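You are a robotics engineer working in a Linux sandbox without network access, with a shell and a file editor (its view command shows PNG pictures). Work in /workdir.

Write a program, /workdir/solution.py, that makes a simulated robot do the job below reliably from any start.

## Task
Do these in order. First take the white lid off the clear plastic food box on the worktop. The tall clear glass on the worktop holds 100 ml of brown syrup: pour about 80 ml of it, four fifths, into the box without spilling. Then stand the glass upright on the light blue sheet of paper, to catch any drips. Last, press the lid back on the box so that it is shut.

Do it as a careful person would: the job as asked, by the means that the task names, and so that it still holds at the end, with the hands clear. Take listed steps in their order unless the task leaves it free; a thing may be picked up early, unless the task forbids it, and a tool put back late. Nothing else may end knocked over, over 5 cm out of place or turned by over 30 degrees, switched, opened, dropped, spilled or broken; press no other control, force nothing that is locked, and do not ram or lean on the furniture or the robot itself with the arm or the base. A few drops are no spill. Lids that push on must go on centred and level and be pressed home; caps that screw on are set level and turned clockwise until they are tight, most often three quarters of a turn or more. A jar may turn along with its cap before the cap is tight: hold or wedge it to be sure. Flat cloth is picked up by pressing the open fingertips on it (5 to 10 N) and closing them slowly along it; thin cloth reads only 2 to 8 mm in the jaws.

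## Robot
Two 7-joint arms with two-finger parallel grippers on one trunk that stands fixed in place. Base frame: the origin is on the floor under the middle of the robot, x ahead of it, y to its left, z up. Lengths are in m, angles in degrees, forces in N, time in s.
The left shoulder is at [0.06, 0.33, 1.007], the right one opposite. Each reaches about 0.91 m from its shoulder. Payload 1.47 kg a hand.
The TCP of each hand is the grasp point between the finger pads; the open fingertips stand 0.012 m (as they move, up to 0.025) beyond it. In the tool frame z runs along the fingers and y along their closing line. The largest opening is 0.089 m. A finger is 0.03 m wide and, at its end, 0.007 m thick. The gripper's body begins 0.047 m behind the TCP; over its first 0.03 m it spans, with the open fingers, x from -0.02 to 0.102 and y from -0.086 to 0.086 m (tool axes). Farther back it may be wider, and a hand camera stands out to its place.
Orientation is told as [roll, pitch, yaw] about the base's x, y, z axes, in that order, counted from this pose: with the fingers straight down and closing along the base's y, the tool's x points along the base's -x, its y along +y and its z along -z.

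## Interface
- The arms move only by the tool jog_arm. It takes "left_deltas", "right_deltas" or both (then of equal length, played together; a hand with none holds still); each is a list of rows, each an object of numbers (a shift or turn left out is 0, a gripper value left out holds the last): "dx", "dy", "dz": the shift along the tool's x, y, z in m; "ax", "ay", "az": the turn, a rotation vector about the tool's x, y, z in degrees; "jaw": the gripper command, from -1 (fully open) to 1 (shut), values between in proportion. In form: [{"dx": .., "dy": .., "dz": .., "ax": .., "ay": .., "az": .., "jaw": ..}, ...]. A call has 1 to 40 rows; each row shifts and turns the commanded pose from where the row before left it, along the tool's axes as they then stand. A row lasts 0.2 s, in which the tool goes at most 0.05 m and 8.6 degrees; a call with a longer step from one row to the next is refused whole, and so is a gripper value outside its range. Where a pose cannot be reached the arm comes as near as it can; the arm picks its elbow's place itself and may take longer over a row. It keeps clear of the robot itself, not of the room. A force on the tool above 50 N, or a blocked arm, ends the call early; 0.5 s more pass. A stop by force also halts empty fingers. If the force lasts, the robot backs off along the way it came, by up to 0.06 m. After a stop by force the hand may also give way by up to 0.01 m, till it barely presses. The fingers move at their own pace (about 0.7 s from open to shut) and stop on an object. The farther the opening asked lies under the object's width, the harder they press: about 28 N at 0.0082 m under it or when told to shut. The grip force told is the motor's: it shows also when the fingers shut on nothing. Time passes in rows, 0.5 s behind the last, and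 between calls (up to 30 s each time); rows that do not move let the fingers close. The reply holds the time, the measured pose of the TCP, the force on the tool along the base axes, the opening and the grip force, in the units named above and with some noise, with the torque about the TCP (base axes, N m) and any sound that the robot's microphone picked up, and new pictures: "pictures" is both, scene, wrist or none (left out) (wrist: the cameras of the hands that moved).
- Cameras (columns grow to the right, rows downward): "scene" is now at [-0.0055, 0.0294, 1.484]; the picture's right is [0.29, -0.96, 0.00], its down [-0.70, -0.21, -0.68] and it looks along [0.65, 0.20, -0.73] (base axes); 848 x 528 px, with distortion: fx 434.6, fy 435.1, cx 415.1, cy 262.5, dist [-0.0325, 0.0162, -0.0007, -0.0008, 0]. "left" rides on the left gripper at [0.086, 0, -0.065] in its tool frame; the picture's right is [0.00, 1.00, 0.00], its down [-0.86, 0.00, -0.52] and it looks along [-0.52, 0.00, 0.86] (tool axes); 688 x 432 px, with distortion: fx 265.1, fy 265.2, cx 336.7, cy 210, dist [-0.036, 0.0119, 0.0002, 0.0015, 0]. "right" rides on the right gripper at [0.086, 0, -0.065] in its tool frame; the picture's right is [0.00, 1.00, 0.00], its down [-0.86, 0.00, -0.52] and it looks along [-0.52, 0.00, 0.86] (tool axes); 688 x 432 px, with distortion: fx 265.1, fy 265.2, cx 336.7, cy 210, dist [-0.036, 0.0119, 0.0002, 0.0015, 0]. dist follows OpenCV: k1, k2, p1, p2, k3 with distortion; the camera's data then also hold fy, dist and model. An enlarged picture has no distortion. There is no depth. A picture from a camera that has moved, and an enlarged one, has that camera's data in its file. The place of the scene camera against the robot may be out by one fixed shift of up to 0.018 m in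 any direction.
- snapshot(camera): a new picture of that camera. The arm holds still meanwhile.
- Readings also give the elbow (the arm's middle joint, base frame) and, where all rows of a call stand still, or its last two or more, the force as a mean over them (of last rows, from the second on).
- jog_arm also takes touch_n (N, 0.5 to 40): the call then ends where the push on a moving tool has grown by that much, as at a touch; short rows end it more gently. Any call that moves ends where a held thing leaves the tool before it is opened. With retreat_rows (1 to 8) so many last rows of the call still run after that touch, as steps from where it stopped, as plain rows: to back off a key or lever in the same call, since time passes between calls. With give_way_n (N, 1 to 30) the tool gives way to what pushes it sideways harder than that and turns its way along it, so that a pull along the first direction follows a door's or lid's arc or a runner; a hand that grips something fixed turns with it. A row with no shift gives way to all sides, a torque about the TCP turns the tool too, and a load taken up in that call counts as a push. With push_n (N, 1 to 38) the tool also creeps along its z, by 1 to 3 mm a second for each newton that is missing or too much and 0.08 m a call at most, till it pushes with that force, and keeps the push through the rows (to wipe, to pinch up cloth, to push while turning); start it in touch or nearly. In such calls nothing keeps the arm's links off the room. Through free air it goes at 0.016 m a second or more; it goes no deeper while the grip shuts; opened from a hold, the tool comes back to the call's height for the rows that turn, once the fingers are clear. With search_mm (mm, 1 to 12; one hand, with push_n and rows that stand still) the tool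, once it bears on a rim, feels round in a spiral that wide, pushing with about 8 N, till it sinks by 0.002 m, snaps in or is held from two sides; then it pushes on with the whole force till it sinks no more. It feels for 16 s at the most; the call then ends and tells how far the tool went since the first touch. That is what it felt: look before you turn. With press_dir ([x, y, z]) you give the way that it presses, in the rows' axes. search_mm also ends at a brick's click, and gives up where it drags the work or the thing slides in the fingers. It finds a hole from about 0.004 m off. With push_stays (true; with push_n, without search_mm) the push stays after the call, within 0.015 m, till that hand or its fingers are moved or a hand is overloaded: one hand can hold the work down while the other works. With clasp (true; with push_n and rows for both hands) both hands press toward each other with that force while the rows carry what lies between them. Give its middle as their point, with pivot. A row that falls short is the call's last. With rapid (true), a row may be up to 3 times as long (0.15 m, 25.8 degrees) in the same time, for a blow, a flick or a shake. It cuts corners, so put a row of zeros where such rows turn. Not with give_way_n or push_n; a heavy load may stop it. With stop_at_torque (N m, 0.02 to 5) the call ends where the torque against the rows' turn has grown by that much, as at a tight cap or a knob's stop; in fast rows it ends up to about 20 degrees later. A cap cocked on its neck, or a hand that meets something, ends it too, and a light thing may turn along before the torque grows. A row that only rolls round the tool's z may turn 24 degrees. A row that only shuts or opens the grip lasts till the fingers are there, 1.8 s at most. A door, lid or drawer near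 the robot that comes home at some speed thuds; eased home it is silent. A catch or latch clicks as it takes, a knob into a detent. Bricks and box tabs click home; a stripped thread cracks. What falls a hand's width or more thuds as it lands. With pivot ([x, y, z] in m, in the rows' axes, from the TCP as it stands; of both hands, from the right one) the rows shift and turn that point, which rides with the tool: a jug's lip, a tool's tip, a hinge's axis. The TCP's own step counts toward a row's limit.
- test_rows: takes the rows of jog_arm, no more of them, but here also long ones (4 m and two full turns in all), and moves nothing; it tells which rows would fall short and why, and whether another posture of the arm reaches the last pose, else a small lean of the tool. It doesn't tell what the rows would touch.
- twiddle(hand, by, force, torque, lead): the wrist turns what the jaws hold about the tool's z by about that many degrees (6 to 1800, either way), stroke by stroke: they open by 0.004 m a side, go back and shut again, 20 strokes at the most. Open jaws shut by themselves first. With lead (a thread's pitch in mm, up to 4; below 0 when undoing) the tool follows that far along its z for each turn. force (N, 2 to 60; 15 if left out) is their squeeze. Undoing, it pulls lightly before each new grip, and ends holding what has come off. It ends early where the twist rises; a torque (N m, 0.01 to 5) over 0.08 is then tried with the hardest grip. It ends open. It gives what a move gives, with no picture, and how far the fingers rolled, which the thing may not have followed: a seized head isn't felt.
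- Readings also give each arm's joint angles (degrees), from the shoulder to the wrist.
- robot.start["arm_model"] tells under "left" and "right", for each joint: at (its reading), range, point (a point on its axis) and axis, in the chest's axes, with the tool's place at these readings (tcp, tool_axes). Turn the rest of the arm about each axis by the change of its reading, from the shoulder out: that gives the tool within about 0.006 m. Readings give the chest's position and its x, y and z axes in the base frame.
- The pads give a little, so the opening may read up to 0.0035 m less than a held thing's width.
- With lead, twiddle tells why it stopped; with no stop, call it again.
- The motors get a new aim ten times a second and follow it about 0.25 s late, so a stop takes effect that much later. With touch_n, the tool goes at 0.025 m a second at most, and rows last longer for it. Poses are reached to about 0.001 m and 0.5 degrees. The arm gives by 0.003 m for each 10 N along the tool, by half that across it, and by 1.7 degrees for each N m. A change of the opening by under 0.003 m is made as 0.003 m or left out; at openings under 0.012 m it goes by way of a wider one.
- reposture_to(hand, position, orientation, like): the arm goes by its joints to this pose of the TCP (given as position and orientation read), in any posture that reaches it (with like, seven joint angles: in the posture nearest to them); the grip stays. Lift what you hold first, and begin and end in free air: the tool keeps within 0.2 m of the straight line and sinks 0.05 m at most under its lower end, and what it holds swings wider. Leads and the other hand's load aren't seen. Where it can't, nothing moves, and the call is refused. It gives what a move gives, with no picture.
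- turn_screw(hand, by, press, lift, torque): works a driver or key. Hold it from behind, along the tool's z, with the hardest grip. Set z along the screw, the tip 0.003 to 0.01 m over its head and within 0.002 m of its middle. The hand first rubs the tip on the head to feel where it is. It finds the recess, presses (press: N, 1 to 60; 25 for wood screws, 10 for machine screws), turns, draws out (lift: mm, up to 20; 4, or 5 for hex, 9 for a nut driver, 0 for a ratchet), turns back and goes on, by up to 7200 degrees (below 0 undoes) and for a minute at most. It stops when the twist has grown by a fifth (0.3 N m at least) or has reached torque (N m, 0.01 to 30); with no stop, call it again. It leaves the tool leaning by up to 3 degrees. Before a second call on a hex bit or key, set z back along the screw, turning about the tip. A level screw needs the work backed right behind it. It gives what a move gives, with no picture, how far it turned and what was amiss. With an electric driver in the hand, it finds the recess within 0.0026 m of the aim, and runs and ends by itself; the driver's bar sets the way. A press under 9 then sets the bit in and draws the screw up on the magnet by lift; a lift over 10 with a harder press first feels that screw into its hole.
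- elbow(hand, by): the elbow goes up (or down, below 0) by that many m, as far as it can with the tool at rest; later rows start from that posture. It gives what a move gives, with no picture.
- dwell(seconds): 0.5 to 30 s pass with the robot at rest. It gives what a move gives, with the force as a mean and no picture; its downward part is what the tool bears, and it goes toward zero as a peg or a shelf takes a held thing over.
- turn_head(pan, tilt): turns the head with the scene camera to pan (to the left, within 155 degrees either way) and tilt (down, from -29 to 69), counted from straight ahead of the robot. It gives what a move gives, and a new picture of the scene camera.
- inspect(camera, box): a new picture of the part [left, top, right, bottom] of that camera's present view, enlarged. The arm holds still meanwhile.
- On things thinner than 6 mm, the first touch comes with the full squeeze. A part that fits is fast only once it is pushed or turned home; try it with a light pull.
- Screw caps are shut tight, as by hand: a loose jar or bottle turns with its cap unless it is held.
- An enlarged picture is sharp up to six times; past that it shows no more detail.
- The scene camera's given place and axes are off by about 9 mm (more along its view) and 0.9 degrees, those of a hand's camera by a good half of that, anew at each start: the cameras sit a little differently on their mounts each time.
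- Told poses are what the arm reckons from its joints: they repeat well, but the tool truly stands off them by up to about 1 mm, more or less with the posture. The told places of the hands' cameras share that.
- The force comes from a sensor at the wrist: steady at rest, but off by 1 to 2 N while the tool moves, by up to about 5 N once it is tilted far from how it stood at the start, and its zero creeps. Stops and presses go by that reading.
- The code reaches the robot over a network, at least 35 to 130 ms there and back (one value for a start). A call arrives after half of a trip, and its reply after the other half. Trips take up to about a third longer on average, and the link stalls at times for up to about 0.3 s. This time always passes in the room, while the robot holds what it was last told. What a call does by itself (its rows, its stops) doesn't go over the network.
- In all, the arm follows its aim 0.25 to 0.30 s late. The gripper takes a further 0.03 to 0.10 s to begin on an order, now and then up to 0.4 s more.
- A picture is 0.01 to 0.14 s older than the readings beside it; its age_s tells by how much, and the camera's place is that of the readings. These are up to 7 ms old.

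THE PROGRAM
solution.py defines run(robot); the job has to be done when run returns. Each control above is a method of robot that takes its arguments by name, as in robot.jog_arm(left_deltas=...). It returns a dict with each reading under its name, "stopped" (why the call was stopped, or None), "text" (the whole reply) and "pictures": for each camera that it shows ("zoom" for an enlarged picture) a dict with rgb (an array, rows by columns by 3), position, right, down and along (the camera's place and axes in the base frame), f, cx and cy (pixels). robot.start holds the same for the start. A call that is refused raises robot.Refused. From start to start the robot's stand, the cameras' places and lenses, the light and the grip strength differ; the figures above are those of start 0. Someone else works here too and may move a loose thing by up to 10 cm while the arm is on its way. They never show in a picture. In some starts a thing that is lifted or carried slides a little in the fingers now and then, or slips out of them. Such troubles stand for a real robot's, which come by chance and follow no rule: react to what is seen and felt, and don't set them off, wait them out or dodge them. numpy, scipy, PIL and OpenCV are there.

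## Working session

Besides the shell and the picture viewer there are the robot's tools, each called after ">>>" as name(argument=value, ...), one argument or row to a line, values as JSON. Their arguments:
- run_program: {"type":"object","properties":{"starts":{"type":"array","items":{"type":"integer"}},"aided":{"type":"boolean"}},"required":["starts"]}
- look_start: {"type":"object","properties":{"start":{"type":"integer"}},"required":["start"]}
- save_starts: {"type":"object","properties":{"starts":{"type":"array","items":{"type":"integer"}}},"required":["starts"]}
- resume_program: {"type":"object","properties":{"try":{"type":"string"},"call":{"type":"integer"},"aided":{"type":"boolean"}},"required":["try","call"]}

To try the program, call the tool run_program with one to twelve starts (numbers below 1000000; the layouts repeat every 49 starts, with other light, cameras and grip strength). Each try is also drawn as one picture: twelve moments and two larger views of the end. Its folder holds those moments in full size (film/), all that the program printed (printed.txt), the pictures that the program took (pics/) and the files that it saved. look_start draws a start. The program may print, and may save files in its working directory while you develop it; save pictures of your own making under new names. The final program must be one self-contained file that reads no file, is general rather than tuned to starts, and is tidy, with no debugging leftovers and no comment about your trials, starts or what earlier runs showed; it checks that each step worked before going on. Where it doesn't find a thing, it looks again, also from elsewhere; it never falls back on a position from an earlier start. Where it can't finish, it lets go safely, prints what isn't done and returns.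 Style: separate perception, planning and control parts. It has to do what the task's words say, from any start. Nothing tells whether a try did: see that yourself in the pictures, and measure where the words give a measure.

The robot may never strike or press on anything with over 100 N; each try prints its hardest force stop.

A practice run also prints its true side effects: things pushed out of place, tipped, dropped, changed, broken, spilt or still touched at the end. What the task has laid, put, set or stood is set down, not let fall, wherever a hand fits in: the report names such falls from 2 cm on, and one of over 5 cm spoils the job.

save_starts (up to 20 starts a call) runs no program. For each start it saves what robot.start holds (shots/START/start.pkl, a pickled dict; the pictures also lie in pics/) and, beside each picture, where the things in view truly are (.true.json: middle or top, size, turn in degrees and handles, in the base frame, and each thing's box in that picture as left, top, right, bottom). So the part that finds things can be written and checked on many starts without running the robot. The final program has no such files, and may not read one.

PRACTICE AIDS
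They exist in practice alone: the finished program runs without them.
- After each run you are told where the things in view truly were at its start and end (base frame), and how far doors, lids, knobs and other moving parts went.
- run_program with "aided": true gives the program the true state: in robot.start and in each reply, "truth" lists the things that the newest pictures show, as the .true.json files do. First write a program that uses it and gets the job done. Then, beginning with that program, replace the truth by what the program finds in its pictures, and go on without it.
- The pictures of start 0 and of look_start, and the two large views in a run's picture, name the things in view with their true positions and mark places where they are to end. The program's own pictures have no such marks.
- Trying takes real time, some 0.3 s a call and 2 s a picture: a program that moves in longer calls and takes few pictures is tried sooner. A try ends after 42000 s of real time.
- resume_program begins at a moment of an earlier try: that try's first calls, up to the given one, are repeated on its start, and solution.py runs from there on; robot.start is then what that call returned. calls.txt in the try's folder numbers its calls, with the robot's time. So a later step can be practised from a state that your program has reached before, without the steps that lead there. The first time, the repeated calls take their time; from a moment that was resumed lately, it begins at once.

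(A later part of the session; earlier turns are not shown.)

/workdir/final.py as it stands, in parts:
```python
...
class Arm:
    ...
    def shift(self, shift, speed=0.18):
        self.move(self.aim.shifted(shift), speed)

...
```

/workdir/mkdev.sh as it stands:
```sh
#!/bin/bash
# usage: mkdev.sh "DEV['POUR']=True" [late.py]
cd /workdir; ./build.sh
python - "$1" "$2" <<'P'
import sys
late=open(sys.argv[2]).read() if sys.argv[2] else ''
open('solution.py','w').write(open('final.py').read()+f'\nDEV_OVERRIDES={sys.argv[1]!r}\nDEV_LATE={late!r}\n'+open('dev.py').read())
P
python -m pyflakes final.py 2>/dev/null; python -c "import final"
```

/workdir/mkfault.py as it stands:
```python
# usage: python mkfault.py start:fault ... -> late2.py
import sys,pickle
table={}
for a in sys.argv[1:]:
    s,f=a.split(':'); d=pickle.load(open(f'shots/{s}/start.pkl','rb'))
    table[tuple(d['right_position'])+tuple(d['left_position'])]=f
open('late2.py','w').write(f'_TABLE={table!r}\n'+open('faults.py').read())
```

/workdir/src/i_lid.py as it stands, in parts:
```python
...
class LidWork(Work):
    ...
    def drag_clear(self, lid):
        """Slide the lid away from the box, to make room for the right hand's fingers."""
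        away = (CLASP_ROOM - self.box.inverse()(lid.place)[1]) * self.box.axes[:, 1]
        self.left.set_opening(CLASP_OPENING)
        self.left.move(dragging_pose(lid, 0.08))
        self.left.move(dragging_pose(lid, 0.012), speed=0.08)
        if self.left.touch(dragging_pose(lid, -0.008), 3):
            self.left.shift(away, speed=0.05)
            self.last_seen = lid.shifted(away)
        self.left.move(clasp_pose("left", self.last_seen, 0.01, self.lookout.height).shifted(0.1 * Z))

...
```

>>> run_program(
  starts=[30,32,33,34,35,36],
  aided=true,
)

```text
start 30: the program ran to its end; ended at 159 s after 134 calls; force stops 0; side effects: none; picture: runs/031_start30/film.png
truly, at the start (base frame, m): food box middle [0.465, 0.15, 0.944], turned -90.0 degrees; tall glass middle [0.62, -0.07, 0.989], turned -90.0 degrees; craft paper middle [0.785, -0.07, 0.914], its own corners [[0.713, -0.008, 0.914], [0.705, -0.122, 0.916], [0.857, -0.132, 0.914], [0.864, -0.019, 0.914]], 100% lying open; lid middle [0.465, 0.15, 0.973], turned -90.0 degrees
truly, at the end (base frame, m): food box middle [0.472, 0.144, 0.944], turned -90.0 degrees; tall glass middle [0.785, -0.071, 0.989], turned -100.0 degrees; craft paper middle [0.785, -0.07, 0.914], its own corners [[0.713, -0.008, 0.914], [0.706, -0.122, 0.916], [0.857, -0.132, 0.914], [0.865, -0.019, 0.914]], 100% lying open; lid middle [0.472, 0.144, 0.973], turned -90.0 degrees; crayon middle [0.692, -0.21, 0.918], turned -78.0 degrees; crayon middle [0.75, -0.205, 0.918], turned -69.0 degrees; crayon middle [0.718, -0.295, 0.918], turned -106.0 degrees; middle cupboard drawer middle [0.693, 0.05, 0.79], slid to 0.0 (shut 0.0, open 0.575); note paper middle [0.785, 0.1, 0.914], its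 own corners [[0.711, 0.144, 0.914], [0.72, 0.044, 0.916], [0.859, 0.056, 0.914], [0.85, 0.156, 0.914]], 100% lying open; glue middle [0.855, 0.397, 0.984], slid to 0.008 (shut 0.0, open 0.02); top left drawer unit drawer middle [0.693, 0.55, 0.789], slid to 0.0 (shut 0.0, open 0.575); glue stick middle [0.855, 0.397, 0.957], turned -142.0 degrees; crayon middle [0.808, -0.2, 0.918], turned -104.0 degrees; glue stick knob middle [0.854, 0.397, 0.92], turned to 720.0 degrees (shut 0.0, open 1800.0); crayon middle [0.788, -0.31, 0.918], turned -96.0 degrees; folded rocket slip middle [0.864, 0.543, 0.923], its own corners [[0.803, 0.542, 0.95], [0.799, 0.524, 0.916], [0.92, 0.507, 0.916], [0.923, 0.525, 0.95]], 58% lying open
truly, parts that move: middle cupboard drawer slides from 0 (shut) to 575 (open) mm: 0 at the start, 0 to 0 on the way, 0 at the end; glue slides from 0 (shut) to 20 (open) mm: 8 at the start, 8 to 8 on the way, 8 at the end; top left drawer unit drawer slides from 0 (shut) to 575 (open) mm: 0 at the start, 0 to 0 on the way, 0 at the end; glue stick knob turns from 0 (shut) to 1800 (open) degrees: 720 at the start, -0 to 720 on the way, 720 at the end; second left drawer unit drawer slides from 0 (shut) to 575 (open) mm: 0 at the start, 0 to 0 on the way, 0 at the end
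FAULT drop6
Trying again: the left hand has lost its hold.
0% of the syrup is poured.
All steps are done.

start 32: the program ran to its end; ended at 167 s after 148 calls; force stops 0; side effects: none; picture: runs/031_start32/film.png
truly, at the start (base frame, m): food box middle [0.465, 0.1, 0.944], turned -90.0 degrees; tall glass middle [0.62, -0.12, 0.989], turned -90.0 degrees; craft paper middle [0.785, -0.12, 0.914], its own corners [[0.713, -0.058, 0.914], [0.705, -0.172, 0.916], [0.857, -0.182, 0.914], [0.864, -0.068, 0.914]], 100% lying open; lid middle [0.465, 0.1, 0.973], turned -90.0 degrees
truly, at the end (base frame, m): food box middle [0.465, 0.101, 0.944], turned -90.0 degrees; tall glass middle [0.785, -0.12, 0.989], turned -104.0 degrees; craft paper middle [0.785, -0.12, 0.914], its own corners [[0.713, -0.058, 0.914], [0.705, -0.172, 0.916], [0.857, -0.182, 0.914], [0.864, -0.068, 0.914]], 100% lying open; lid middle [0.469, 0.332, 0.932], turned -95.0 degrees; crayon middle [0.692, -0.26, 0.918], turned -78.0 degrees; crayon middle [0.75, -0.255, 0.918], turned -69.0 degrees; crayon middle [0.718, -0.345, 0.918], turned -106.0 degrees; crayon middle [0.808, -0.25, 0.918], turned -104.0 degrees; crayon middle [0.788, -0.36, 0.918], turned -96.0 degrees; crayon middle [0.828, -0.35, 0.918], turned -81.0 degrees; yarn tassel middle [0.773, 0.476, 0.917]; yarn tassel middle [0.772, 0.495, 0.917]; yarn tassel middle [0.773, 0.506, 0.916]; yarn tassel middle [0.774, 0.518, 0.916]; glue cap middle [0.955, -0.175, 0.984], turned -70.0 degrees; marker middle [0.93, -0.324, 0.92], turned -9.0 degrees
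truly, parts that move: middle cupboard drawer slides from 0 (shut) to 575 (open) mm: 0 at the start, 0 to 0 on the way, 0 at the end; glue slides from 0 (shut) to 20 (open) mm: 8 at the start, 8 to 8 on the way, 8 at the end; top left drawer unit drawer slides from 0 (shut) to 575 (open) mm: 0 at the start, 0 to 0 on the way, 0 at the end; glue stick knob turns from 0 (shut) to 1800 (open) degrees: 720 at the start, -0 to 720 on the way, -0 at the end; second left drawer unit drawer slides from 0 (shut) to 575 (open) mm: 0 at the start, 0 to 0 on the way, 0 at the end
FAULT dropparked+boxoff
1% of the syrup is poured.
Trying again: the left hand has lost its hold.
Stopped: the lid would not settle on the box.
Not done: press the lid back on.

start 33: the program ran to its end; ended at 140 s after 127 calls; force stops 0; side effects: none; picture: runs/031_start33/film.png
truly, at the start (base frame, m): food box middle [0.465, 0.15, 0.944], turned -90.0 degrees; tall glass middle [0.62, -0.07, 0.989], turned -90.0 degrees; craft paper middle [0.785, -0.07, 0.914], its own corners [[0.713, -0.008, 0.914], [0.705, -0.122, 0.916], [0.857, -0.132, 0.914], [0.864, -0.019, 0.914]], 100% lying open; lid middle [0.465, 0.15, 0.973], turned -90.0 degrees
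truly, at the end (base frame, m): food box middle [0.473, 0.141, 0.944], turned -93.0 degrees; tall glass middle [0.783, -0.069, 0.989], turned -104.0 degrees; craft paper middle [0.785, -0.07, 0.914], its own corners [[0.713, -0.008, 0.914], [0.705, -0.122, 0.916], [0.857, -0.133, 0.914], [0.864, -0.019, 0.914]], 100% lying open; lid middle [0.473, 0.141, 0.973], turned -93.0 degrees; crayon middle [0.692, -0.21, 0.918], turned -78.0 degrees; crayon middle [0.75, -0.205, 0.918], turned -69.0 degrees; glue middle [0.855, 0.397, 0.984], slid to 0.008 (shut 0.0, open 0.02); crayon middle [0.718, -0.295, 0.918], turned -106.0 degrees; glue stick middle [0.855, 0.397, 0.957], turned -142.0 degrees; top left drawer unit drawer middle [0.693, 0.55, 0.789], slid to 0.0 (shut 0.0, open 0.575); note paper middle [0.785, 0.1, 0.914], its own corners [[0.711, 0.144, 0.914], [0.72, 0.044, 0.916], [0.859, 0.056, 0.914], [0.85, 0.156, 0.914]], 100% lying open; middle cupboard drawer middle [0.693, 0.05, 0.79], slid to 0.0 (shut 0.0, open 0.575); crayon middle [0.808, -0.2, 0.918], turned -104.0 degrees; folded rocket slip middle [0.864, 0.543, 0.923], its own corners [[0.803, 0.542, 0.95], [0.799, 0.524, 0.916], [0.92, 0.507, 0.916], [0.923, 0.525, 0.95]], 58% lying open; crayon middle [0.788, -0.31, 0.918], turned -96.0 degrees; rocket card middle [0.874, 0.53, 0.916], its own corners [[0.798, 0.603, 0.918], [0.78, 0.481, 0.916], [0.952, 0.456, 0.916], [0.966, 0.579, 0.918]], 100% lying open
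truly, parts that move: glue slides from 0 (shut) to 20 (open) mm: 8 at the start, 8 to 8 on the way, 8 at the end; middle cupboard drawer slides from 0 (shut) to 575 (open) mm: 0 at the start, 0 to 0 on the way, 0 at the end; top left drawer unit drawer slides from 0 (shut) to 575 (open) mm: 0 at the start, 0 to 0 on the way, 0 at the end; glue stick knob turns from 0 (shut) to 1800 (open) degrees: 720 at the start, -0 to 720 on the way, 720 at the end; second left drawer unit drawer slides from 0 (shut) to 575 (open) mm: 0 at the start, 0 to 0 on the way, 0 at the end; top right drawer unit drawer slides from 0 (shut) to 575 (open) mm: 0 at the start, 0 to 0 on the way, 0 at the end
FAULT dropnest+glassoff
0% of the syrup is poured.
Trying again: the left hand has lost its hold.
All steps are done.

start 34: the program ran to its end; ended at 175 s after 145 calls; force stops 0; side effects: none; picture: runs/031_start34/film.png
truly, at the start (base frame, m): food box middle [0.415, 0.1, 0.944], turned -90.0 degrees; tall glass middle [0.57, -0.12, 0.989], turned -90.0 degrees; craft paper middle [0.735, -0.12, 0.914], its own corners [[0.663, -0.058, 0.914], [0.655, -0.172, 0.916], [0.807, -0.182, 0.914], [0.814, -0.069, 0.914]], 100% lying open; lid middle [0.415, 0.1, 0.973], turned -90.0 degrees; crayon middle [0.642, -0.26, 0.918], turned -78.0 degrees
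truly, at the end (base frame, m): food box middle [0.422, 0.095, 0.944], turned -90.0 degrees; tall glass middle [0.735, -0.12, 0.989], turned -103.0 degrees; craft paper middle [0.735, -0.12, 0.914], its own corners [[0.663, -0.058, 0.914], [0.655, -0.172, 0.916], [0.807, -0.183, 0.914], [0.815, -0.069, 0.914]], 100% lying open; lid middle [0.422, 0.095, 0.973], turned -90.0 degrees; crayon middle [0.642, -0.26, 0.918], turned -78.0 degrees; crayon middle [0.7, -0.255, 0.918], turned -69.0 degrees; crayon middle [0.668, -0.345, 0.918], turned -106.0 degrees; glue middle [0.805, 0.347, 0.984], slid to 0.008 (shut 0.0, open 0.02); middle cupboard drawer middle [0.643, 0.0, 0.79], slid to 0.0 (shut 0.0, open 0.575); note paper middle [0.735, 0.05, 0.914], its own corners [[0.661, 0.094, 0.914], [0.67, -0.006, 0.916], [0.809, 0.006, 0.914], [0.8, 0.106, 0.914]], 100% lying open; top left drawer unit drawer middle [0.643, 0.5, 0.789], slid to 0.0 (shut 0.0, open 0.575); glue stick middle [0.805, 0.347, 0.957], turned -142.0 degrees; crayon middle [0.758, -0.25, 0.918], turned -104.0 degrees; glue stick knob middle [0.804, 0.347, 0.92], turned to 720.0 degrees (shut 0.0, open 1800.0); crayon middle [0.738, -0.36, 0.918], turned -96.0 degrees; folded rocket slip middle [0.814, 0.493, 0.923], its own corners [[0.753, 0.492, 0.95], [0.749, 0.474, 0.916], [0.87, 0.457, 0.916], [0.873, 0.475, 0.95]], 58% lying open
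truly, parts that move: middle cupboard drawer slides from 0 (shut) to 575 (open) mm: 0 at the start, 0 to 0 on the way, 0 at the end; glue slides from 0 (shut) to 20 (open) mm: 8 at the start, 8 to 8 on the way, 8 at the end; top left drawer unit drawer slides from 0 (shut) to 575 (open) mm: 0 at the start, 0 to 0 on the way, 0 at the end; glue stick knob turns from 0 (shut) to 1800 (open) degrees: 720 at the start, -0 to 720 on the way, 720 at the end; second left drawer unit drawer slides from 0 (shut) to 575 (open) mm: 0 at the start, 0 to 0 on the way, 0 at the end
FAULT drop15+dropglass
Trying again: the left hand has lost its hold.
Trying again: the right hand has lost its hold.
1% of the syrup is poured.
All steps are done.

start 35: the program ran to its end; ended at 154 s after 136 calls; force stops 0; side effects: none; picture: runs/031_start35/film.png
truly, at the start (base frame, m): food box middle [0.465, 0.1, 0.944], turned -90.0 degrees; tall glass middle [0.62, -0.12, 0.989], turned -90.0 degrees; craft paper middle [0.785, -0.12, 0.914], its own corners [[0.713, -0.058, 0.914], [0.705, -0.172, 0.916], [0.857, -0.182, 0.914], [0.864, -0.069, 0.914]], 100% lying open; lid middle [0.465, 0.1, 0.973], turned -90.0 degrees
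truly, at the end (base frame, m): food box middle [0.472, 0.096, 0.944], turned -90.0 degrees; tall glass middle [0.785, -0.122, 0.989], turned -104.0 degrees; craft paper middle [0.785, -0.12, 0.914], its own corners [[0.713, -0.058, 0.914], [0.705, -0.172, 0.916], [0.857, -0.182, 0.914], [0.864, -0.069, 0.914]], 100% lying open; lid middle [0.472, 0.096, 0.973], turned -90.0 degrees; crayon middle [0.692, -0.26, 0.918], turned -78.0 degrees; crayon middle [0.75, -0.255, 0.918], turned -69.0 degrees; crayon middle [0.718, -0.345, 0.918], turned -106.0 degrees; glue middle [0.855, 0.347, 0.984], slid to 0.008 (shut 0.0, open 0.02); top left drawer unit drawer middle [0.693, 0.5, 0.789], slid to 0.0 (shut 0.0, open 0.575); note paper middle [0.785, 0.05, 0.914], its own corners [[0.711, 0.094, 0.914], [0.72, -0.006, 0.916], [0.859, 0.006, 0.914], [0.85, 0.106, 0.914]], 100% lying open; middle cupboard drawer middle [0.693, 0.0, 0.79], slid to 0.0 (shut 0.0, open 0.575); glue stick middle [0.855, 0.347, 0.957], turned -142.0 degrees; crayon middle [0.808, -0.25, 0.918], turned -104.0 degrees; crayon middle [0.788, -0.36, 0.918], turned -96.0 degrees; folded rocket slip middle [0.864, 0.493, 0.923], its own corners [[0.803, 0.492, 0.95], [0.799, 0.474, 0.916], [0.92, 0.457, 0.916], [0.923, 0.475, 0.95]], 58% lying open
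truly, parts that move: middle cupboard drawer slides from 0 (shut) to 575 (open) mm: 0 at the start, 0 to 0 on the way, 0 at the end; glue slides from 0 (shut) to 20 (open) mm: 8 at the start, 8 to 8 on the way, 8 at the end; top left drawer unit drawer slides from 0 (shut) to 575 (open) mm: 0 at the start, 0 to 0 on the way, 0 at the end; glue stick knob turns from 0 (shut) to 1800 (open) degrees: 720 at the start, -0 to 720 on the way, 720 at the end; second left drawer unit drawer slides from 0 (shut) to 575 (open) mm: 0 at the start, 0 to 0 on the way, 0 at the end
FAULT drop3+boxoff2
Trying again: the left hand has lost its hold.
0% of the syrup is poured.
All steps are done.

start 36: the program ran to its end; ended at 170 s after 152 calls; force stops 0; side effects: none; picture: runs/031_start36/film.png
truly, at the start (base frame, m): food box middle [0.415, 0.1, 0.944], turned -90.0 degrees; tall glass middle [0.57, -0.12, 0.989], turned -90.0 degrees; craft paper middle [0.735, -0.12, 0.914], its own corners [[0.663, -0.058, 0.914], [0.655, -0.172, 0.916], [0.807, -0.182, 0.914], [0.814, -0.068, 0.914]], 100% lying open; lid middle [0.415, 0.1, 0.973], turned -90.0 degrees; crayon middle [0.642, -0.26, 0.918], turned -78.0 degrees; crayon middle [0.7, -0.255, 0.918], turned -69.0 degrees
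truly, at the end (base frame, m): food box middle [0.423, 0.094, 0.944], turned -90.0 degrees; tall glass middle [0.735, -0.12, 0.989], turned -104.0 degrees; craft paper middle [0.735, -0.12, 0.914], its own corners [[0.663, -0.058, 0.914], [0.655, -0.172, 0.916], [0.807, -0.182, 0.914], [0.814, -0.069, 0.914]], 100% lying open; lid middle [0.423, 0.094, 0.973], turned -90.0 degrees; crayon middle [0.642, -0.26, 0.918], turned -78.0 degrees; crayon middle [0.7, -0.255, 0.918], turned -69.0 degrees; crayon middle [0.668, -0.345, 0.918], turned -106.0 degrees; middle cupboard drawer middle [0.643, 0.0, 0.79], slid to 0.0 (shut 0.0, open 0.575); note paper middle [0.735, 0.05, 0.914], its own corners [[0.661, 0.094, 0.914], [0.67, -0.006, 0.916], [0.809, 0.006, 0.914], [0.8, 0.106, 0.914]], 100% lying open; glue middle [0.805, 0.347, 0.984], slid to 0.008 (shut 0.0, open 0.02); top left drawer unit drawer middle [0.643, 0.5, 0.789], slid to 0.0 (shut 0.0, open 0.575); glue stick middle [0.805, 0.347, 0.957], turned -142.0 degrees; crayon middle [0.758, -0.25, 0.918], turned -104.0 degrees; crayon middle [0.738, -0.36, 0.918], turned -96.0 degrees; folded rocket slip middle [0.814, 0.493, 0.923], its own corners [[0.752, 0.492, 0.95], [0.749, 0.474, 0.916], [0.87, 0.457, 0.916], [0.873, 0.475, 0.95]], 58% lying open
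truly, parts that move: middle cupboard drawer slides from 0 (shut) to 575 (open) mm: 0 at the start, 0 to 0 on the way, 0 at the end; glue slides from 0 (shut) to 20 (open) mm: 8 at the start, 8 to 8 on the way, 8 at the end; top left drawer unit drawer slides from 0 (shut) to 575 (open) mm: 0 at the start, 0 to 0 on the way, 0 at the end; glue stick knob turns from 0 (shut) to 1800 (open) degrees: 720 at the start, -0 to 720 on the way, 720 at the end; second left drawer unit drawer slides from 0 (shut) to 575 (open) mm: 0 at the start, 0 to 0 on the way, 0 at the end
FAULT dropback+boxoff3
0% of the syrup is poured.
Trying again: the left hand has lost its hold.
All steps are done.
```

```bash
cd /workdir && sed -n '/INJECT dropparked/,$p' runs/031_start32/trace.txt | grep -v "^  pic" | sed 's/ J \[.*\] / /' | cut -c1-170 | head -40; echo; grep -h "hoist\|TRUE lid" runs/031_start30/trace.txt | cut -c1-190 | head -34; grep -c hoist runs/031_start3*/trace.txt
```

```text
INJECT dropparked
      TRUE lid [0.467, 0.318, 0.932] -93.0 0
t=91.6 seat<put_on jog1 L [466.0, 420.0, 958.0] e [0.0, -0.0, -0.3] 0.2 F [-0.4, -1.4, 1.1] gap 0.058 
      TRUE lid [0.469, 0.316, 0.932] -94.0 0
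t=92.8 seat<put_on jog1 L [466.0, 420.0, 958.0] e [0.0, 0.1, -0.2] 0.2 F [-0.5, -1.5, 1.2] gap 0.0 
t=94.0 release<put_on jog1 L [466.0, 420.0, 958.0] e [0.1, 0.1, -0.2] 0.2 F [-0.4, -1.3, 1.1] gap 0.064 
t=95.6 release<put_on jog4 L [466.0, 470.0, 957.0] e [-0.3, 0.3, -0.9] 0.2 F [-0.6, -1.4, 0.8] gap 0.064 
t=96.6 release<put_on jog2 L [466.0, 470.0, 1017.0] e [-0.0, 0.3, -0.4] 0.1 F [-0.6, -1.1, 0.8] gap 0.064 
    find_loose_lid -> (P[469.1, 314.1, 872.6] y-4.3 t0.2, 1.0000) 0.3s
    find_shape -> (P[465.0, 100.1, 913.9] y0.1 t0.0, 1.0000) 0.0s
    seated -> False 0.0s
t=98.3 drag_clear<retake jog1 L [466.0, 470.0, 1018.0] e [-0.2, 0.2, -0.0] 0.1 F [-0.3, -1.2, 0.9] gap 0.03 
t=99.9 drag_clear<retake jog5 L [470.0, 314.0, 1045.0] e [0.0, 0.3, -0.3] 0.3 F [-0.9, -1.1, 0.3] gap 0.03 
t=101.5 drag_clear<retake jog5 L [470.0, 313.0, 977.0] e [0.6, -0.6, -0.3] 0.2 F [-0.8, -0.9, 0.2] gap 0.03 
t=103.6 drag_clear<retake jog9 L [470.0, 314.0, 966.0] e [0.4, -0.0, 8.4] 0.2 F [-1.0, -0.9, 1.0] gap 0.03 stopped in row 8 (left hand): the force on the tool changed by 
t=105.0 drag_clear<retake jog4 L [470.0, 350.0, 966.0] e [-0.1, 0.3, 0.0] 0.1 F [-0.7, -0.8, 0.4] gap 0.03 
t=106.6 drag_clear<retake jog5 L [478.0, 471.0, 1045.0] e [0.3, 0.5, -0.5] 0.2 F [-0.5, -1.0, 0.1] gap 0.03 
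    find_loose_lid -> (P[469.3, 316.3, 872.3] y-4.3 t0.2, 1.0000) 0.3s
    find_shape -> (P[465.0, 100.2, 913.9] y0.1 t0.0, 1.0000) 0.0s
    seated -> False 0.0s
t=107.9 drag_clear<retake jog1 L [478.0, 470.0, 1045.0] e [0.0, -0.2, -0.3] 0.1 F [-0.4, -0.9, 0.0] gap 0.03 
t=109.7 drag_clear<retake jog5 L [470.0, 316.0, 1045.0] e [-0.2, 0.2, -0.4] 0.2 F [-0.6, -0.8, 0.3] gap 0.03 
t=111.2 drag_clear<retake jog5 L [469.0, 315.0, 977.0] e [-0.1, -0.4, -0.2] 0.4 F [-0.8, -0.9, 0.4] gap 0.03 
t=113.2 drag_clear<retake jog9 L [470.0, 316.0, 966.0] e [0.1, -0.1, 8.5] 0.3 F [-0.8, -0.5, 0.7] gap 0.03 stopped in row 7 (left hand): the force on the tool changed by 
t=114.6 drag_clear<retake jog4 L [470.0, 349.0, 966.0] e [-0.0, -0.2, 0.2] 0.0 F [-0.7, -1.2, 0.1] gap 0.03 
t=116.2 drag_clear<retake jog5 L [478.0, 471.0, 1046.0] e [-0.8, 0.8, -0.2] 0.4 F [-0.7, -0.6, 0.0] gap 0.03 
    find_loose_lid -> (P[469.3, 317.0, 872.3] y-4.3 t0.2, 1.0000) 0.3s
    find_shape -> (P[465.0, 100.1, 913.9] y0.1 t0.0, 1.0000) 0.0s
    seated -> False 0.0s
t=117.5 drag_clear<retake jog1 L [478.0, 471.0, 1045.0] e [-0.6, 0.2, -0.5] 0.2 F [-0.8, -0.6, 0.1] gap 0.03 
t=119.3 drag_clear<retake jog5 L [469.0, 316.0, 1045.0] e [-1.1, -0.6, -0.3] 0.3 F [-0.6, -0.7, 0.4] gap 0.03 
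t=120.9 drag_clear<retake jog5 L [469.0, 316.0, 978.0] e [-0.3, 0.0, 0.6] 0.1 F [-0.6, -0.7, 0.3] gap 0.03 
t=123.0 drag_clear<retake jog9 L [469.0, 317.0, 966.0] e [-0.2, 0.5, 8.6] 0.2 F [-0.3, -0.7, 1.1] gap 0.03 stopped in row 8 (left hand): the force on the tool changed by 
t=124.4 drag_clear<retake jog4 L [470.0, 350.0, 966.0] e [0.6, 0.2, -0.0] 0.1 F [-0.6, -0.7, 0.2] gap 0.03 
t=126.0 drag_clear<retake jog5 L [479.0, 470.0, 1046.0] e [0.3, 0.0, -0.1] 0.2 F [-0.7, -0.4, 0.2] gap 0.03 
    find_loose_lid -> (P[469.5, 318.3, 872.2] y-4.2 t0.2, 1.0000) 0.3s
    find_shape -> (P[465.0, 100.1, 913.9] y0.1 t0.0, 1.0000) 0.0s
    seated -> False 0.0s
t=127.3 drag_clear<retake jog1 L [479.0, 470.0, 1045.0] e [0.2, -0.4, -0.5] 0.1 F [-0.7, -0.6, 0.1] gap 0.03 
t=128.9 drag_clear<retake jog5 L [470.0, 318.0, 1044.0] e [-0.3, -0.0, -0.7] 0.2 F [-0.4, -1.0, 0.0] gap 0.03 

      TRUE lid [0.465, 0.15, 0.973] -90.0 0
      TRUE lid [0.465, 0.15, 0.975] -90.0 1
      TRUE lid [0.465, 0.15, 1.014] -90.0 0
      TRUE lid [0.463, 0.211, 1.013] -90.0 0
      TRUE lid [0.468, 0.261, 0.962] -93.0 21
t=56.0 hoist<retake jog1 R [465.0, 8.0, 1074.0] e [0.0, -0.2, 0.7] 0.1 F [0.3, 2.1, -0.8] gap 0.0304 J [17, -6, 3, 126, 77, 62, -112] 
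t=57.9 hoist<retake rep0 R [463.0, 145.0, 1130.0] e   F [-0.9, 1.3, -1.2] gap 0.0304 J [67, 13, -28, 85, 30, 65, -55] 
t=58.9 hoist<retake jog1 L [464.0, 366.0, 1058.0] e [0.1, -0.3, -0.1] 0.1 F [0.1, 0.9, 1.0] gap 0.03 J [-24, 4, -10, 112, 50, 105, -130] 
t=60.3 hoist<retake rep0 L [475.0, 375.0, 1066.0] e   F [-0.6, 0.7, 0.1] gap 0.03 J [-43, -5, 20, 108, 28, 91, -119] 
t=62.5 hoist<retake jog8 L [475.0, 376.0, 945.0] e [0.2, -0.1, -0.5] 0.2 F [-0.4, 0.5, 0.2] gap 0.03 J [-40, 0, 20, 122, 29, 73, -126] 
t=62.5 hoist<retake jog8 R [463.0, 145.0, 1011.0] e [0.5, 0.2, 0.4] 0.1 F [-0.3, 0.9, -0.5] gap 0.0304 J [66, 14, -24, 101, 36, 48, -64] 
t=63.9 hoist<retake jog4 L [475.0, 366.0, 946.0] e [0.5, 3.2, 0.3] 0.4 F [0.2, 6.0, -0.3] gap 0.03 J [-40, -1, 20, 124, 29, 72, -125] 
t=63.9 hoist<retake jog4 R [465.0, 156.0, 1006.0] e [1.3, -2.5, 1.2] 0.1 F [-1.3, -4.7, 1.2] gap 0.0304 J [66, 16, -24, 100, 36, 48, -64] 
      TRUE lid [0.468, 0.239, 1.001] -93.0 0
t=66.3 hoist<retake jog9 L [474.0, 349.0, 1016.0] e [0.4, 2.3, 0.9] 0.4 F [0.3, 6.9, 0.2] gap 0.03 J [-39, -6, 20, 118, 30, 82, -120] 
t=66.3 hoist<retake jog9 R [463.0, 129.0, 1014.0] e [0.8, -2.6, -1.0] 0.4 F [-0.9, -5.2, -0.8] gap 0.0308 J [65, 12, -24, 103, 35, 49, -64] 
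      TRUE lid [0.464, 0.151, 1.001] -89.0 1
t=68.1 hoist<retake jog6 L [464.0, 261.0, 1015.0] e [0.1, 2.8, 0.3] 0.2 F [0.2, 8.0, 0.0] gap 0.03 J [-33, -14, 24, 125, 36, 76, -111] 
t=68.1 hoist<retake jog6 R [465.0, 40.0, 1014.0] e [0.4, -2.3, -0.6] 0.5 F [-0.7, -5.8, -0.7] gap 0.0308 J [60, 2, -26, 114, 33, 52, -74] 
      TRUE lid [0.465, 0.15, 0.993] -90.0 0
t=69.7 hoist<retake jog10 L [465.0, 261.0, 1008.0] e [0.7, 2.2, 20.6] 0.2 F [-0.3, 2.1, 0.0] gap 0.03 J [-33, -13, 24, 126, 37, 75, -111] stopped in row 5 (left hand): the force on the tool 
t=69.7 hoist<retake jog10 R [466.0, 40.0, 1005.0] e [1.0, -3.0, 18.3] 0.5 F [-0.5, -0.3, -0.8] gap 0.0304 J [60, 3, -26, 115, 34, 50, -75] stopped in row 5 (left hand): the force on the tool
      TRUE lid [0.465, 0.15, 0.979] -90.0 4
t=71.1 hoist<retake jog4 L [465.0, 291.0, 1008.0] e [0.3, -0.1, 0.1] 0.1 F [-0.3, 0.5, 0.1] gap 0.03 J [-34, -12, 22, 125, 35, 76, -114] 
t=71.1 hoist<retake jog4 R [466.0, 11.0, 1005.0] e [0.1, 0.8, 0.0] 0.2 F [-0.4, 0.9, -0.5] gap 0.0304 J [58, 0, -27, 118, 33, 51, -77] 
t=72.3 hoist<retake jog1 R [466.0, 11.0, 1005.0] e [0.2, 0.5, -0.1] 0.1 F [-0.4, 1.0, -0.6] gap 0.0888 J [58, 0, -27, 118, 33, 51, -77] 
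t=74.1 hoist<retake jog6 L [463.0, 351.0, 1074.0] e [-0.2, 0.5, 0.3] 0.2 F [-0.2, 0.8, 1.2] gap 0.03 J [-41, 2, 8, 112, 51, 104, -127] 
t=74.1 hoist<retake jog6 R [465.0, -9.0, 1074.0] e [-0.3, 0.1, -0.3] 0.3 F [0.1, 2.0, -1.1] gap 0.0888 J [55, -9, -35, 127, 72, 59, -112] 
      TRUE lid [0.465, 0.15, 1.01] -90.0 3
      TRUE lid [0.463, 0.365, 1.016] -90.0 0
      TRUE lid [0.464, 0.365, 0.973] -90.0 0
      TRUE lid [0.463, 0.364, 1.011] -90.0 0
      TRUE lid [0.459, 0.163, 1.024] -90.0 11
      TRUE lid [0.471, 0.143, 0.976] -90.0 0
runs/031_start30/trace.txt:19
runs/031_start32/trace.txt:0
runs/031_start33/trace.txt:0
runs/031_start34/trace.txt:19
runs/031_start35/trace.txt:0
runs/031_start36/trace.txt:19
```

```bash
cd /workdir && python - <<'EOF'
def sub(p,old,new,n=1):
    s=open(p).read(); assert s.count(old)>=1,(p,old); open(p,'w').write(s.replace(old,new,n))
sub('src/i_lid.py','''            self.left.shift(away, speed=0.05)
''','''            self.left.shift(-0.002 * Z)
            self.left.shift(away, speed=0.04)
''')
EOF
python mkfault.py 38:dropparked+pour 39:drop18+pour 40:droop+pour 41:drop10+abortglass && ./mkdev.sh "DEV['POUR']=True" late2.py
```

```text
(no output)
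```

>>> run_program(
  starts=[38,39,40,41],
  aided=true,
)

```text
start 38: the program ran to its end; ended at 150 s after 131 calls; force stops 0; side effects: food box was pushed out of place; picture: runs/032_start38/film.png
truly, at the start (base frame, m): food box middle [0.415, 0.1, 0.944], turned -90.0 degrees; tall glass middle [0.57, -0.12, 0.989], turned -90.0 degrees; craft paper middle [0.735, -0.12, 0.914], its own corners [[0.663, -0.058, 0.914], [0.655, -0.172, 0.916], [0.807, -0.182, 0.914], [0.814, -0.069, 0.914]], 100% lying open; lid middle [0.415, 0.1, 0.973], turned -90.0 degrees
truly, at the end (base frame, m): 
truly, parts that move: middle cupboard drawer slides from 0 (shut) to 575 (open) mm: 0 at the start, 0 to 0 on the way, 0 at the end; glue slides from 0 (shut) to 20 (open) mm: 8 at the start, 8 to 8 on the way, 8 at the end; top left drawer unit drawer slides from 0 (shut) to 575 (open) mm: 0 at the start, 0 to 0 on the way, 0 at the end; glue stick knob turns from 0 (shut) to 1800 (open) degrees: 720 at the start, -0 to 720 on the way, -0 at the end; second left drawer unit drawer slides from 0 (shut) to 575 (open) mm: 0 at the start, 0 to 0 on the way, 0 at the end
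FAULT dropparked+pour
78% of the syrup is poured.
Trying again: the left hand has lost its hold.
Stopped: the food box was lost from sight.
Not done: press the lid back on.

start 39: the program ran to its end; ended at 187 s after 147 calls; force stops 0; side effects: none; picture: runs/032_start39/film.png
truly, at the start (base frame, m): food box middle [0.465, 0.1, 0.944], turned -90.0 degrees; tall glass middle [0.62, -0.12, 0.989], turned -90.0 degrees; craft paper middle [0.785, -0.12, 0.914], its own corners [[0.713, -0.058, 0.914], [0.705, -0.172, 0.916], [0.857, -0.182, 0.914], [0.864, -0.069, 0.914]], 100% lying open; lid middle [0.465, 0.1, 0.973], turned -90.0 degrees
truly, at the end (base frame, m): food box middle [0.472, 0.095, 0.944], turned -89.0 degrees; tall glass middle [0.786, -0.12, 0.989], turned -102.0 degrees; craft paper middle [0.785, -0.12, 0.914], its own corners [[0.712, -0.058, 0.914], [0.705, -0.172, 0.916], [0.857, -0.182, 0.914], [0.864, -0.069, 0.914]], 100% lying open; lid middle [0.472, 0.095, 0.973], turned -89.0 degrees; crayon middle [0.692, -0.26, 0.918], turned -78.0 degrees; crayon middle [0.75, -0.255, 0.918], turned -69.0 degrees; crayon middle [0.718, -0.345, 0.918], turned -106.0 degrees; note paper middle [0.785, 0.05, 0.914], its own corners [[0.711, 0.094, 0.914], [0.72, -0.006, 0.916], [0.859, 0.006, 0.914], [0.85, 0.106, 0.914]], 100% lying open; middle cupboard drawer middle [0.693, 0.0, 0.79], slid to 0.0 (shut 0.0, open 0.575); glue middle [0.855, 0.347, 0.984], slid to 0.008 (shut 0.0, open 0.02); top left drawer unit drawer middle [0.693, 0.5, 0.789], slid to 0.0 (shut 0.0, open 0.575); glue stick middle [0.855, 0.347, 0.957], turned -142.0 degrees; crayon middle [0.808, -0.25, 0.918], turned -104.0 degrees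; crayon middle [0.788, -0.36, 0.918], turned -96.0 degrees
truly, parts that move: glue slides from 0 (shut) to 20 (open) mm: 8 at the start, 8 to 8 on the way, 8 at the end; middle cupboard drawer slides from 0 (shut) to 575 (open) mm: 0 at the start, 0 to 0 on the way, 0 at the end; top left drawer unit drawer slides from 0 (shut) to 575 (open) mm: 0 at the start, 0 to 0 on the way, 0 at the end; glue stick knob turns from 0 (shut) to 1800 (open) degrees: 720 at the start, -0 to 720 on the way, 720 at the end; second left drawer unit drawer slides from 0 (shut) to 575 (open) mm: 0 at the start, 0 to 0 on the way, 0 at the end
FAULT drop18+pour
Trying again: the left hand has lost its hold.
79% of the syrup is poured.
All steps are done.

start 40: the program ran to its end; ended at 211 s after 183 calls; force stops 0; side effects: none; picture: runs/032_start40/film.png
truly, at the start (base frame, m): food box middle [0.415, 0.1, 0.944], turned -90.0 degrees; tall glass middle [0.57, -0.12, 0.989], turned -90.0 degrees; craft paper middle [0.735, -0.12, 0.914], its own corners [[0.663, -0.058, 0.914], [0.655, -0.172, 0.916], [0.807, -0.182, 0.914], [0.814, -0.069, 0.914]], 100% lying open; lid middle [0.415, 0.1, 0.973], turned -90.0 degrees
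truly, at the end (base frame, m): food box middle [0.415, 0.092, 0.944], turned -90.0 degrees; tall glass middle [0.735, -0.121, 0.989], turned -100.0 degrees; craft paper middle [0.735, -0.12, 0.914], its own corners [[0.663, -0.058, 0.914], [0.655, -0.172, 0.916], [0.807, -0.182, 0.914], [0.815, -0.069, 0.914]], 100% lying open; lid middle [0.415, 0.307, 0.932], turned -92.0 degrees; crayon middle [0.642, -0.26, 0.918], turned -78.0 degrees; crayon middle [0.7, -0.255, 0.918], turned -69.0 degrees; crayon middle [0.668, -0.345, 0.918], turned -106.0 degrees; crayon middle [0.758, -0.25, 0.918], turned -104.0 degrees; crayon middle [0.738, -0.36, 0.918], turned -96.0 degrees; crayon middle [0.778, -0.35, 0.918], turned -81.0 degrees; glue cap middle [0.905, -0.175, 0.984], turned -70.0 degrees; marker middle [0.88, -0.324, 0.92], turned -9.0 degrees; marker middle [0.887, -0.232, 0.92], turned 9.0 degrees; glue stick middle [0.905, -0.175, 0.955], turned -70.0 degrees; marker middle [0.913, -0.283, 0.92], turned 3.0 degrees; paper offcut middle [0.853, -0.108, 0.914], its own corners [[0.828, -0.093, 0.914], [0.867, -0.132, 0.916], [0.873, -0.127, 0.915], [0.844, -0.08, 0.914]], 100% lying open
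truly, parts that move: middle cupboard drawer slides from 0 (shut) to 575 (open) mm: 0 at the start, 0 to 0 on the way, 0 at the end; glue slides from 0 (shut) to 20 (open) mm: 8 at the start, 8 to 8 on the way, 8 at the end; top left drawer unit drawer slides from 0 (shut) to 575 (open) mm: 0 at the start, 0 to 0 on the way, 0 at the end; glue stick knob turns from 0 (shut) to 1800 (open) degrees: 720 at the start, -0 to 720 on the way, -0 at the end; second left drawer unit drawer slides from 0 (shut) to 575 (open) mm: 0 at the start, 0 to 0 on the way, 0 at the end
FAULT droop+pour
78% of the syrup is poured.
Stopped: the lid would not settle on the box.
Not done: press the lid back on.

start 41: the program ran to its end; ended at 155 s after 109 calls; force stops 0; side effects: none; picture: runs/032_start41/film.png
truly, at the start (base frame, m): food box middle [0.465, 0.1, 0.944], turned -90.0 degrees; tall glass middle [0.62, -0.12, 0.989], turned -90.0 degrees; craft paper middle [0.785, -0.12, 0.914], its own corners [[0.713, -0.058, 0.914], [0.705, -0.172, 0.916], [0.857, -0.182, 0.914], [0.864, -0.069, 0.914]], 100% lying open; lid middle [0.465, 0.1, 0.973], turned -90.0 degrees
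truly, at the end (base frame, m): food box middle [0.461, 0.088, 0.944], turned -89.0 degrees; tall glass middle [0.621, -0.119, 0.989], turned -90.0 degrees; craft paper middle [0.785, -0.12, 0.914], its own corners [[0.713, -0.058, 0.914], [0.705, -0.172, 0.916], [0.857, -0.182, 0.914], [0.864, -0.069, 0.914]], 100% lying open; crayon middle [0.692, -0.26, 0.918], turned -78.0 degrees; lid middle [0.457, 0.3, 0.932], turned -89.0 degrees; crayon middle [0.75, -0.255, 0.918], turned -69.0 degrees; crayon middle [0.808, -0.25, 0.918], turned -104.0 degrees; crayon middle [0.788, -0.36, 0.918], turned -96.0 degrees; crayon middle [0.828, -0.35, 0.918], turned -81.0 degrees; note paper middle [0.785, 0.05, 0.914], its own corners [[0.711, 0.094, 0.914], [0.72, -0.006, 0.916], [0.859, 0.006, 0.914], [0.85, 0.106, 0.914]], 100% lying open; middle cupboard drawer middle [0.693, 0.0, 0.79], slid to 0.0 (shut 0.0, open 0.575); top left drawer unit drawer middle [0.693, 0.5, 0.789], slid to 0.0 (shut 0.0, open 0.575); paper offcut middle [0.903, -0.108, 0.914], its own corners [[0.878, -0.093, 0.914], [0.917, -0.132, 0.916], [0.923, -0.127, 0.915], [0.894, -0.08, 0.914]], 100% lying open; marker middle [0.937, -0.232, 0.92], turned 9.0 degrees; glue cap middle [0.955, -0.175, 0.984], turned -70.0 degrees; marker middle [0.93, -0.324, 0.92], turned -9.0 degrees
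truly, parts that move: glue slides from 0 (shut) to 20 (open) mm: 8 at the start, 8 to 8 on the way, 8 at the end; middle cupboard drawer slides from 0 (shut) to 575 (open) mm: 0 at the start, 0 to 0 on the way, 0 at the end; top left drawer unit drawer slides from 0 (shut) to 575 (open) mm: 0 at the start, 0 to 0 on the way, 0 at the end; glue stick knob turns from 0 (shut) to 1800 (open) degrees: 720 at the start, 720 to 720 on the way, 720 at the end; second left drawer unit drawer slides from 0 (shut) to 575 (open) mm: 0 at the start, 0 to 0 on the way, 0 at the end; top right drawer unit drawer slides from 0 (shut) to 575 (open) mm: 0 at the start, 0 to 0 on the way, 0 at the end
FAULT drop10+abortglass
Trying again: the left hand has lost its hold.
Stopped: injected.
Not done: pour the syrup into the box; stand the glass on the paper; press the lid back on.
```

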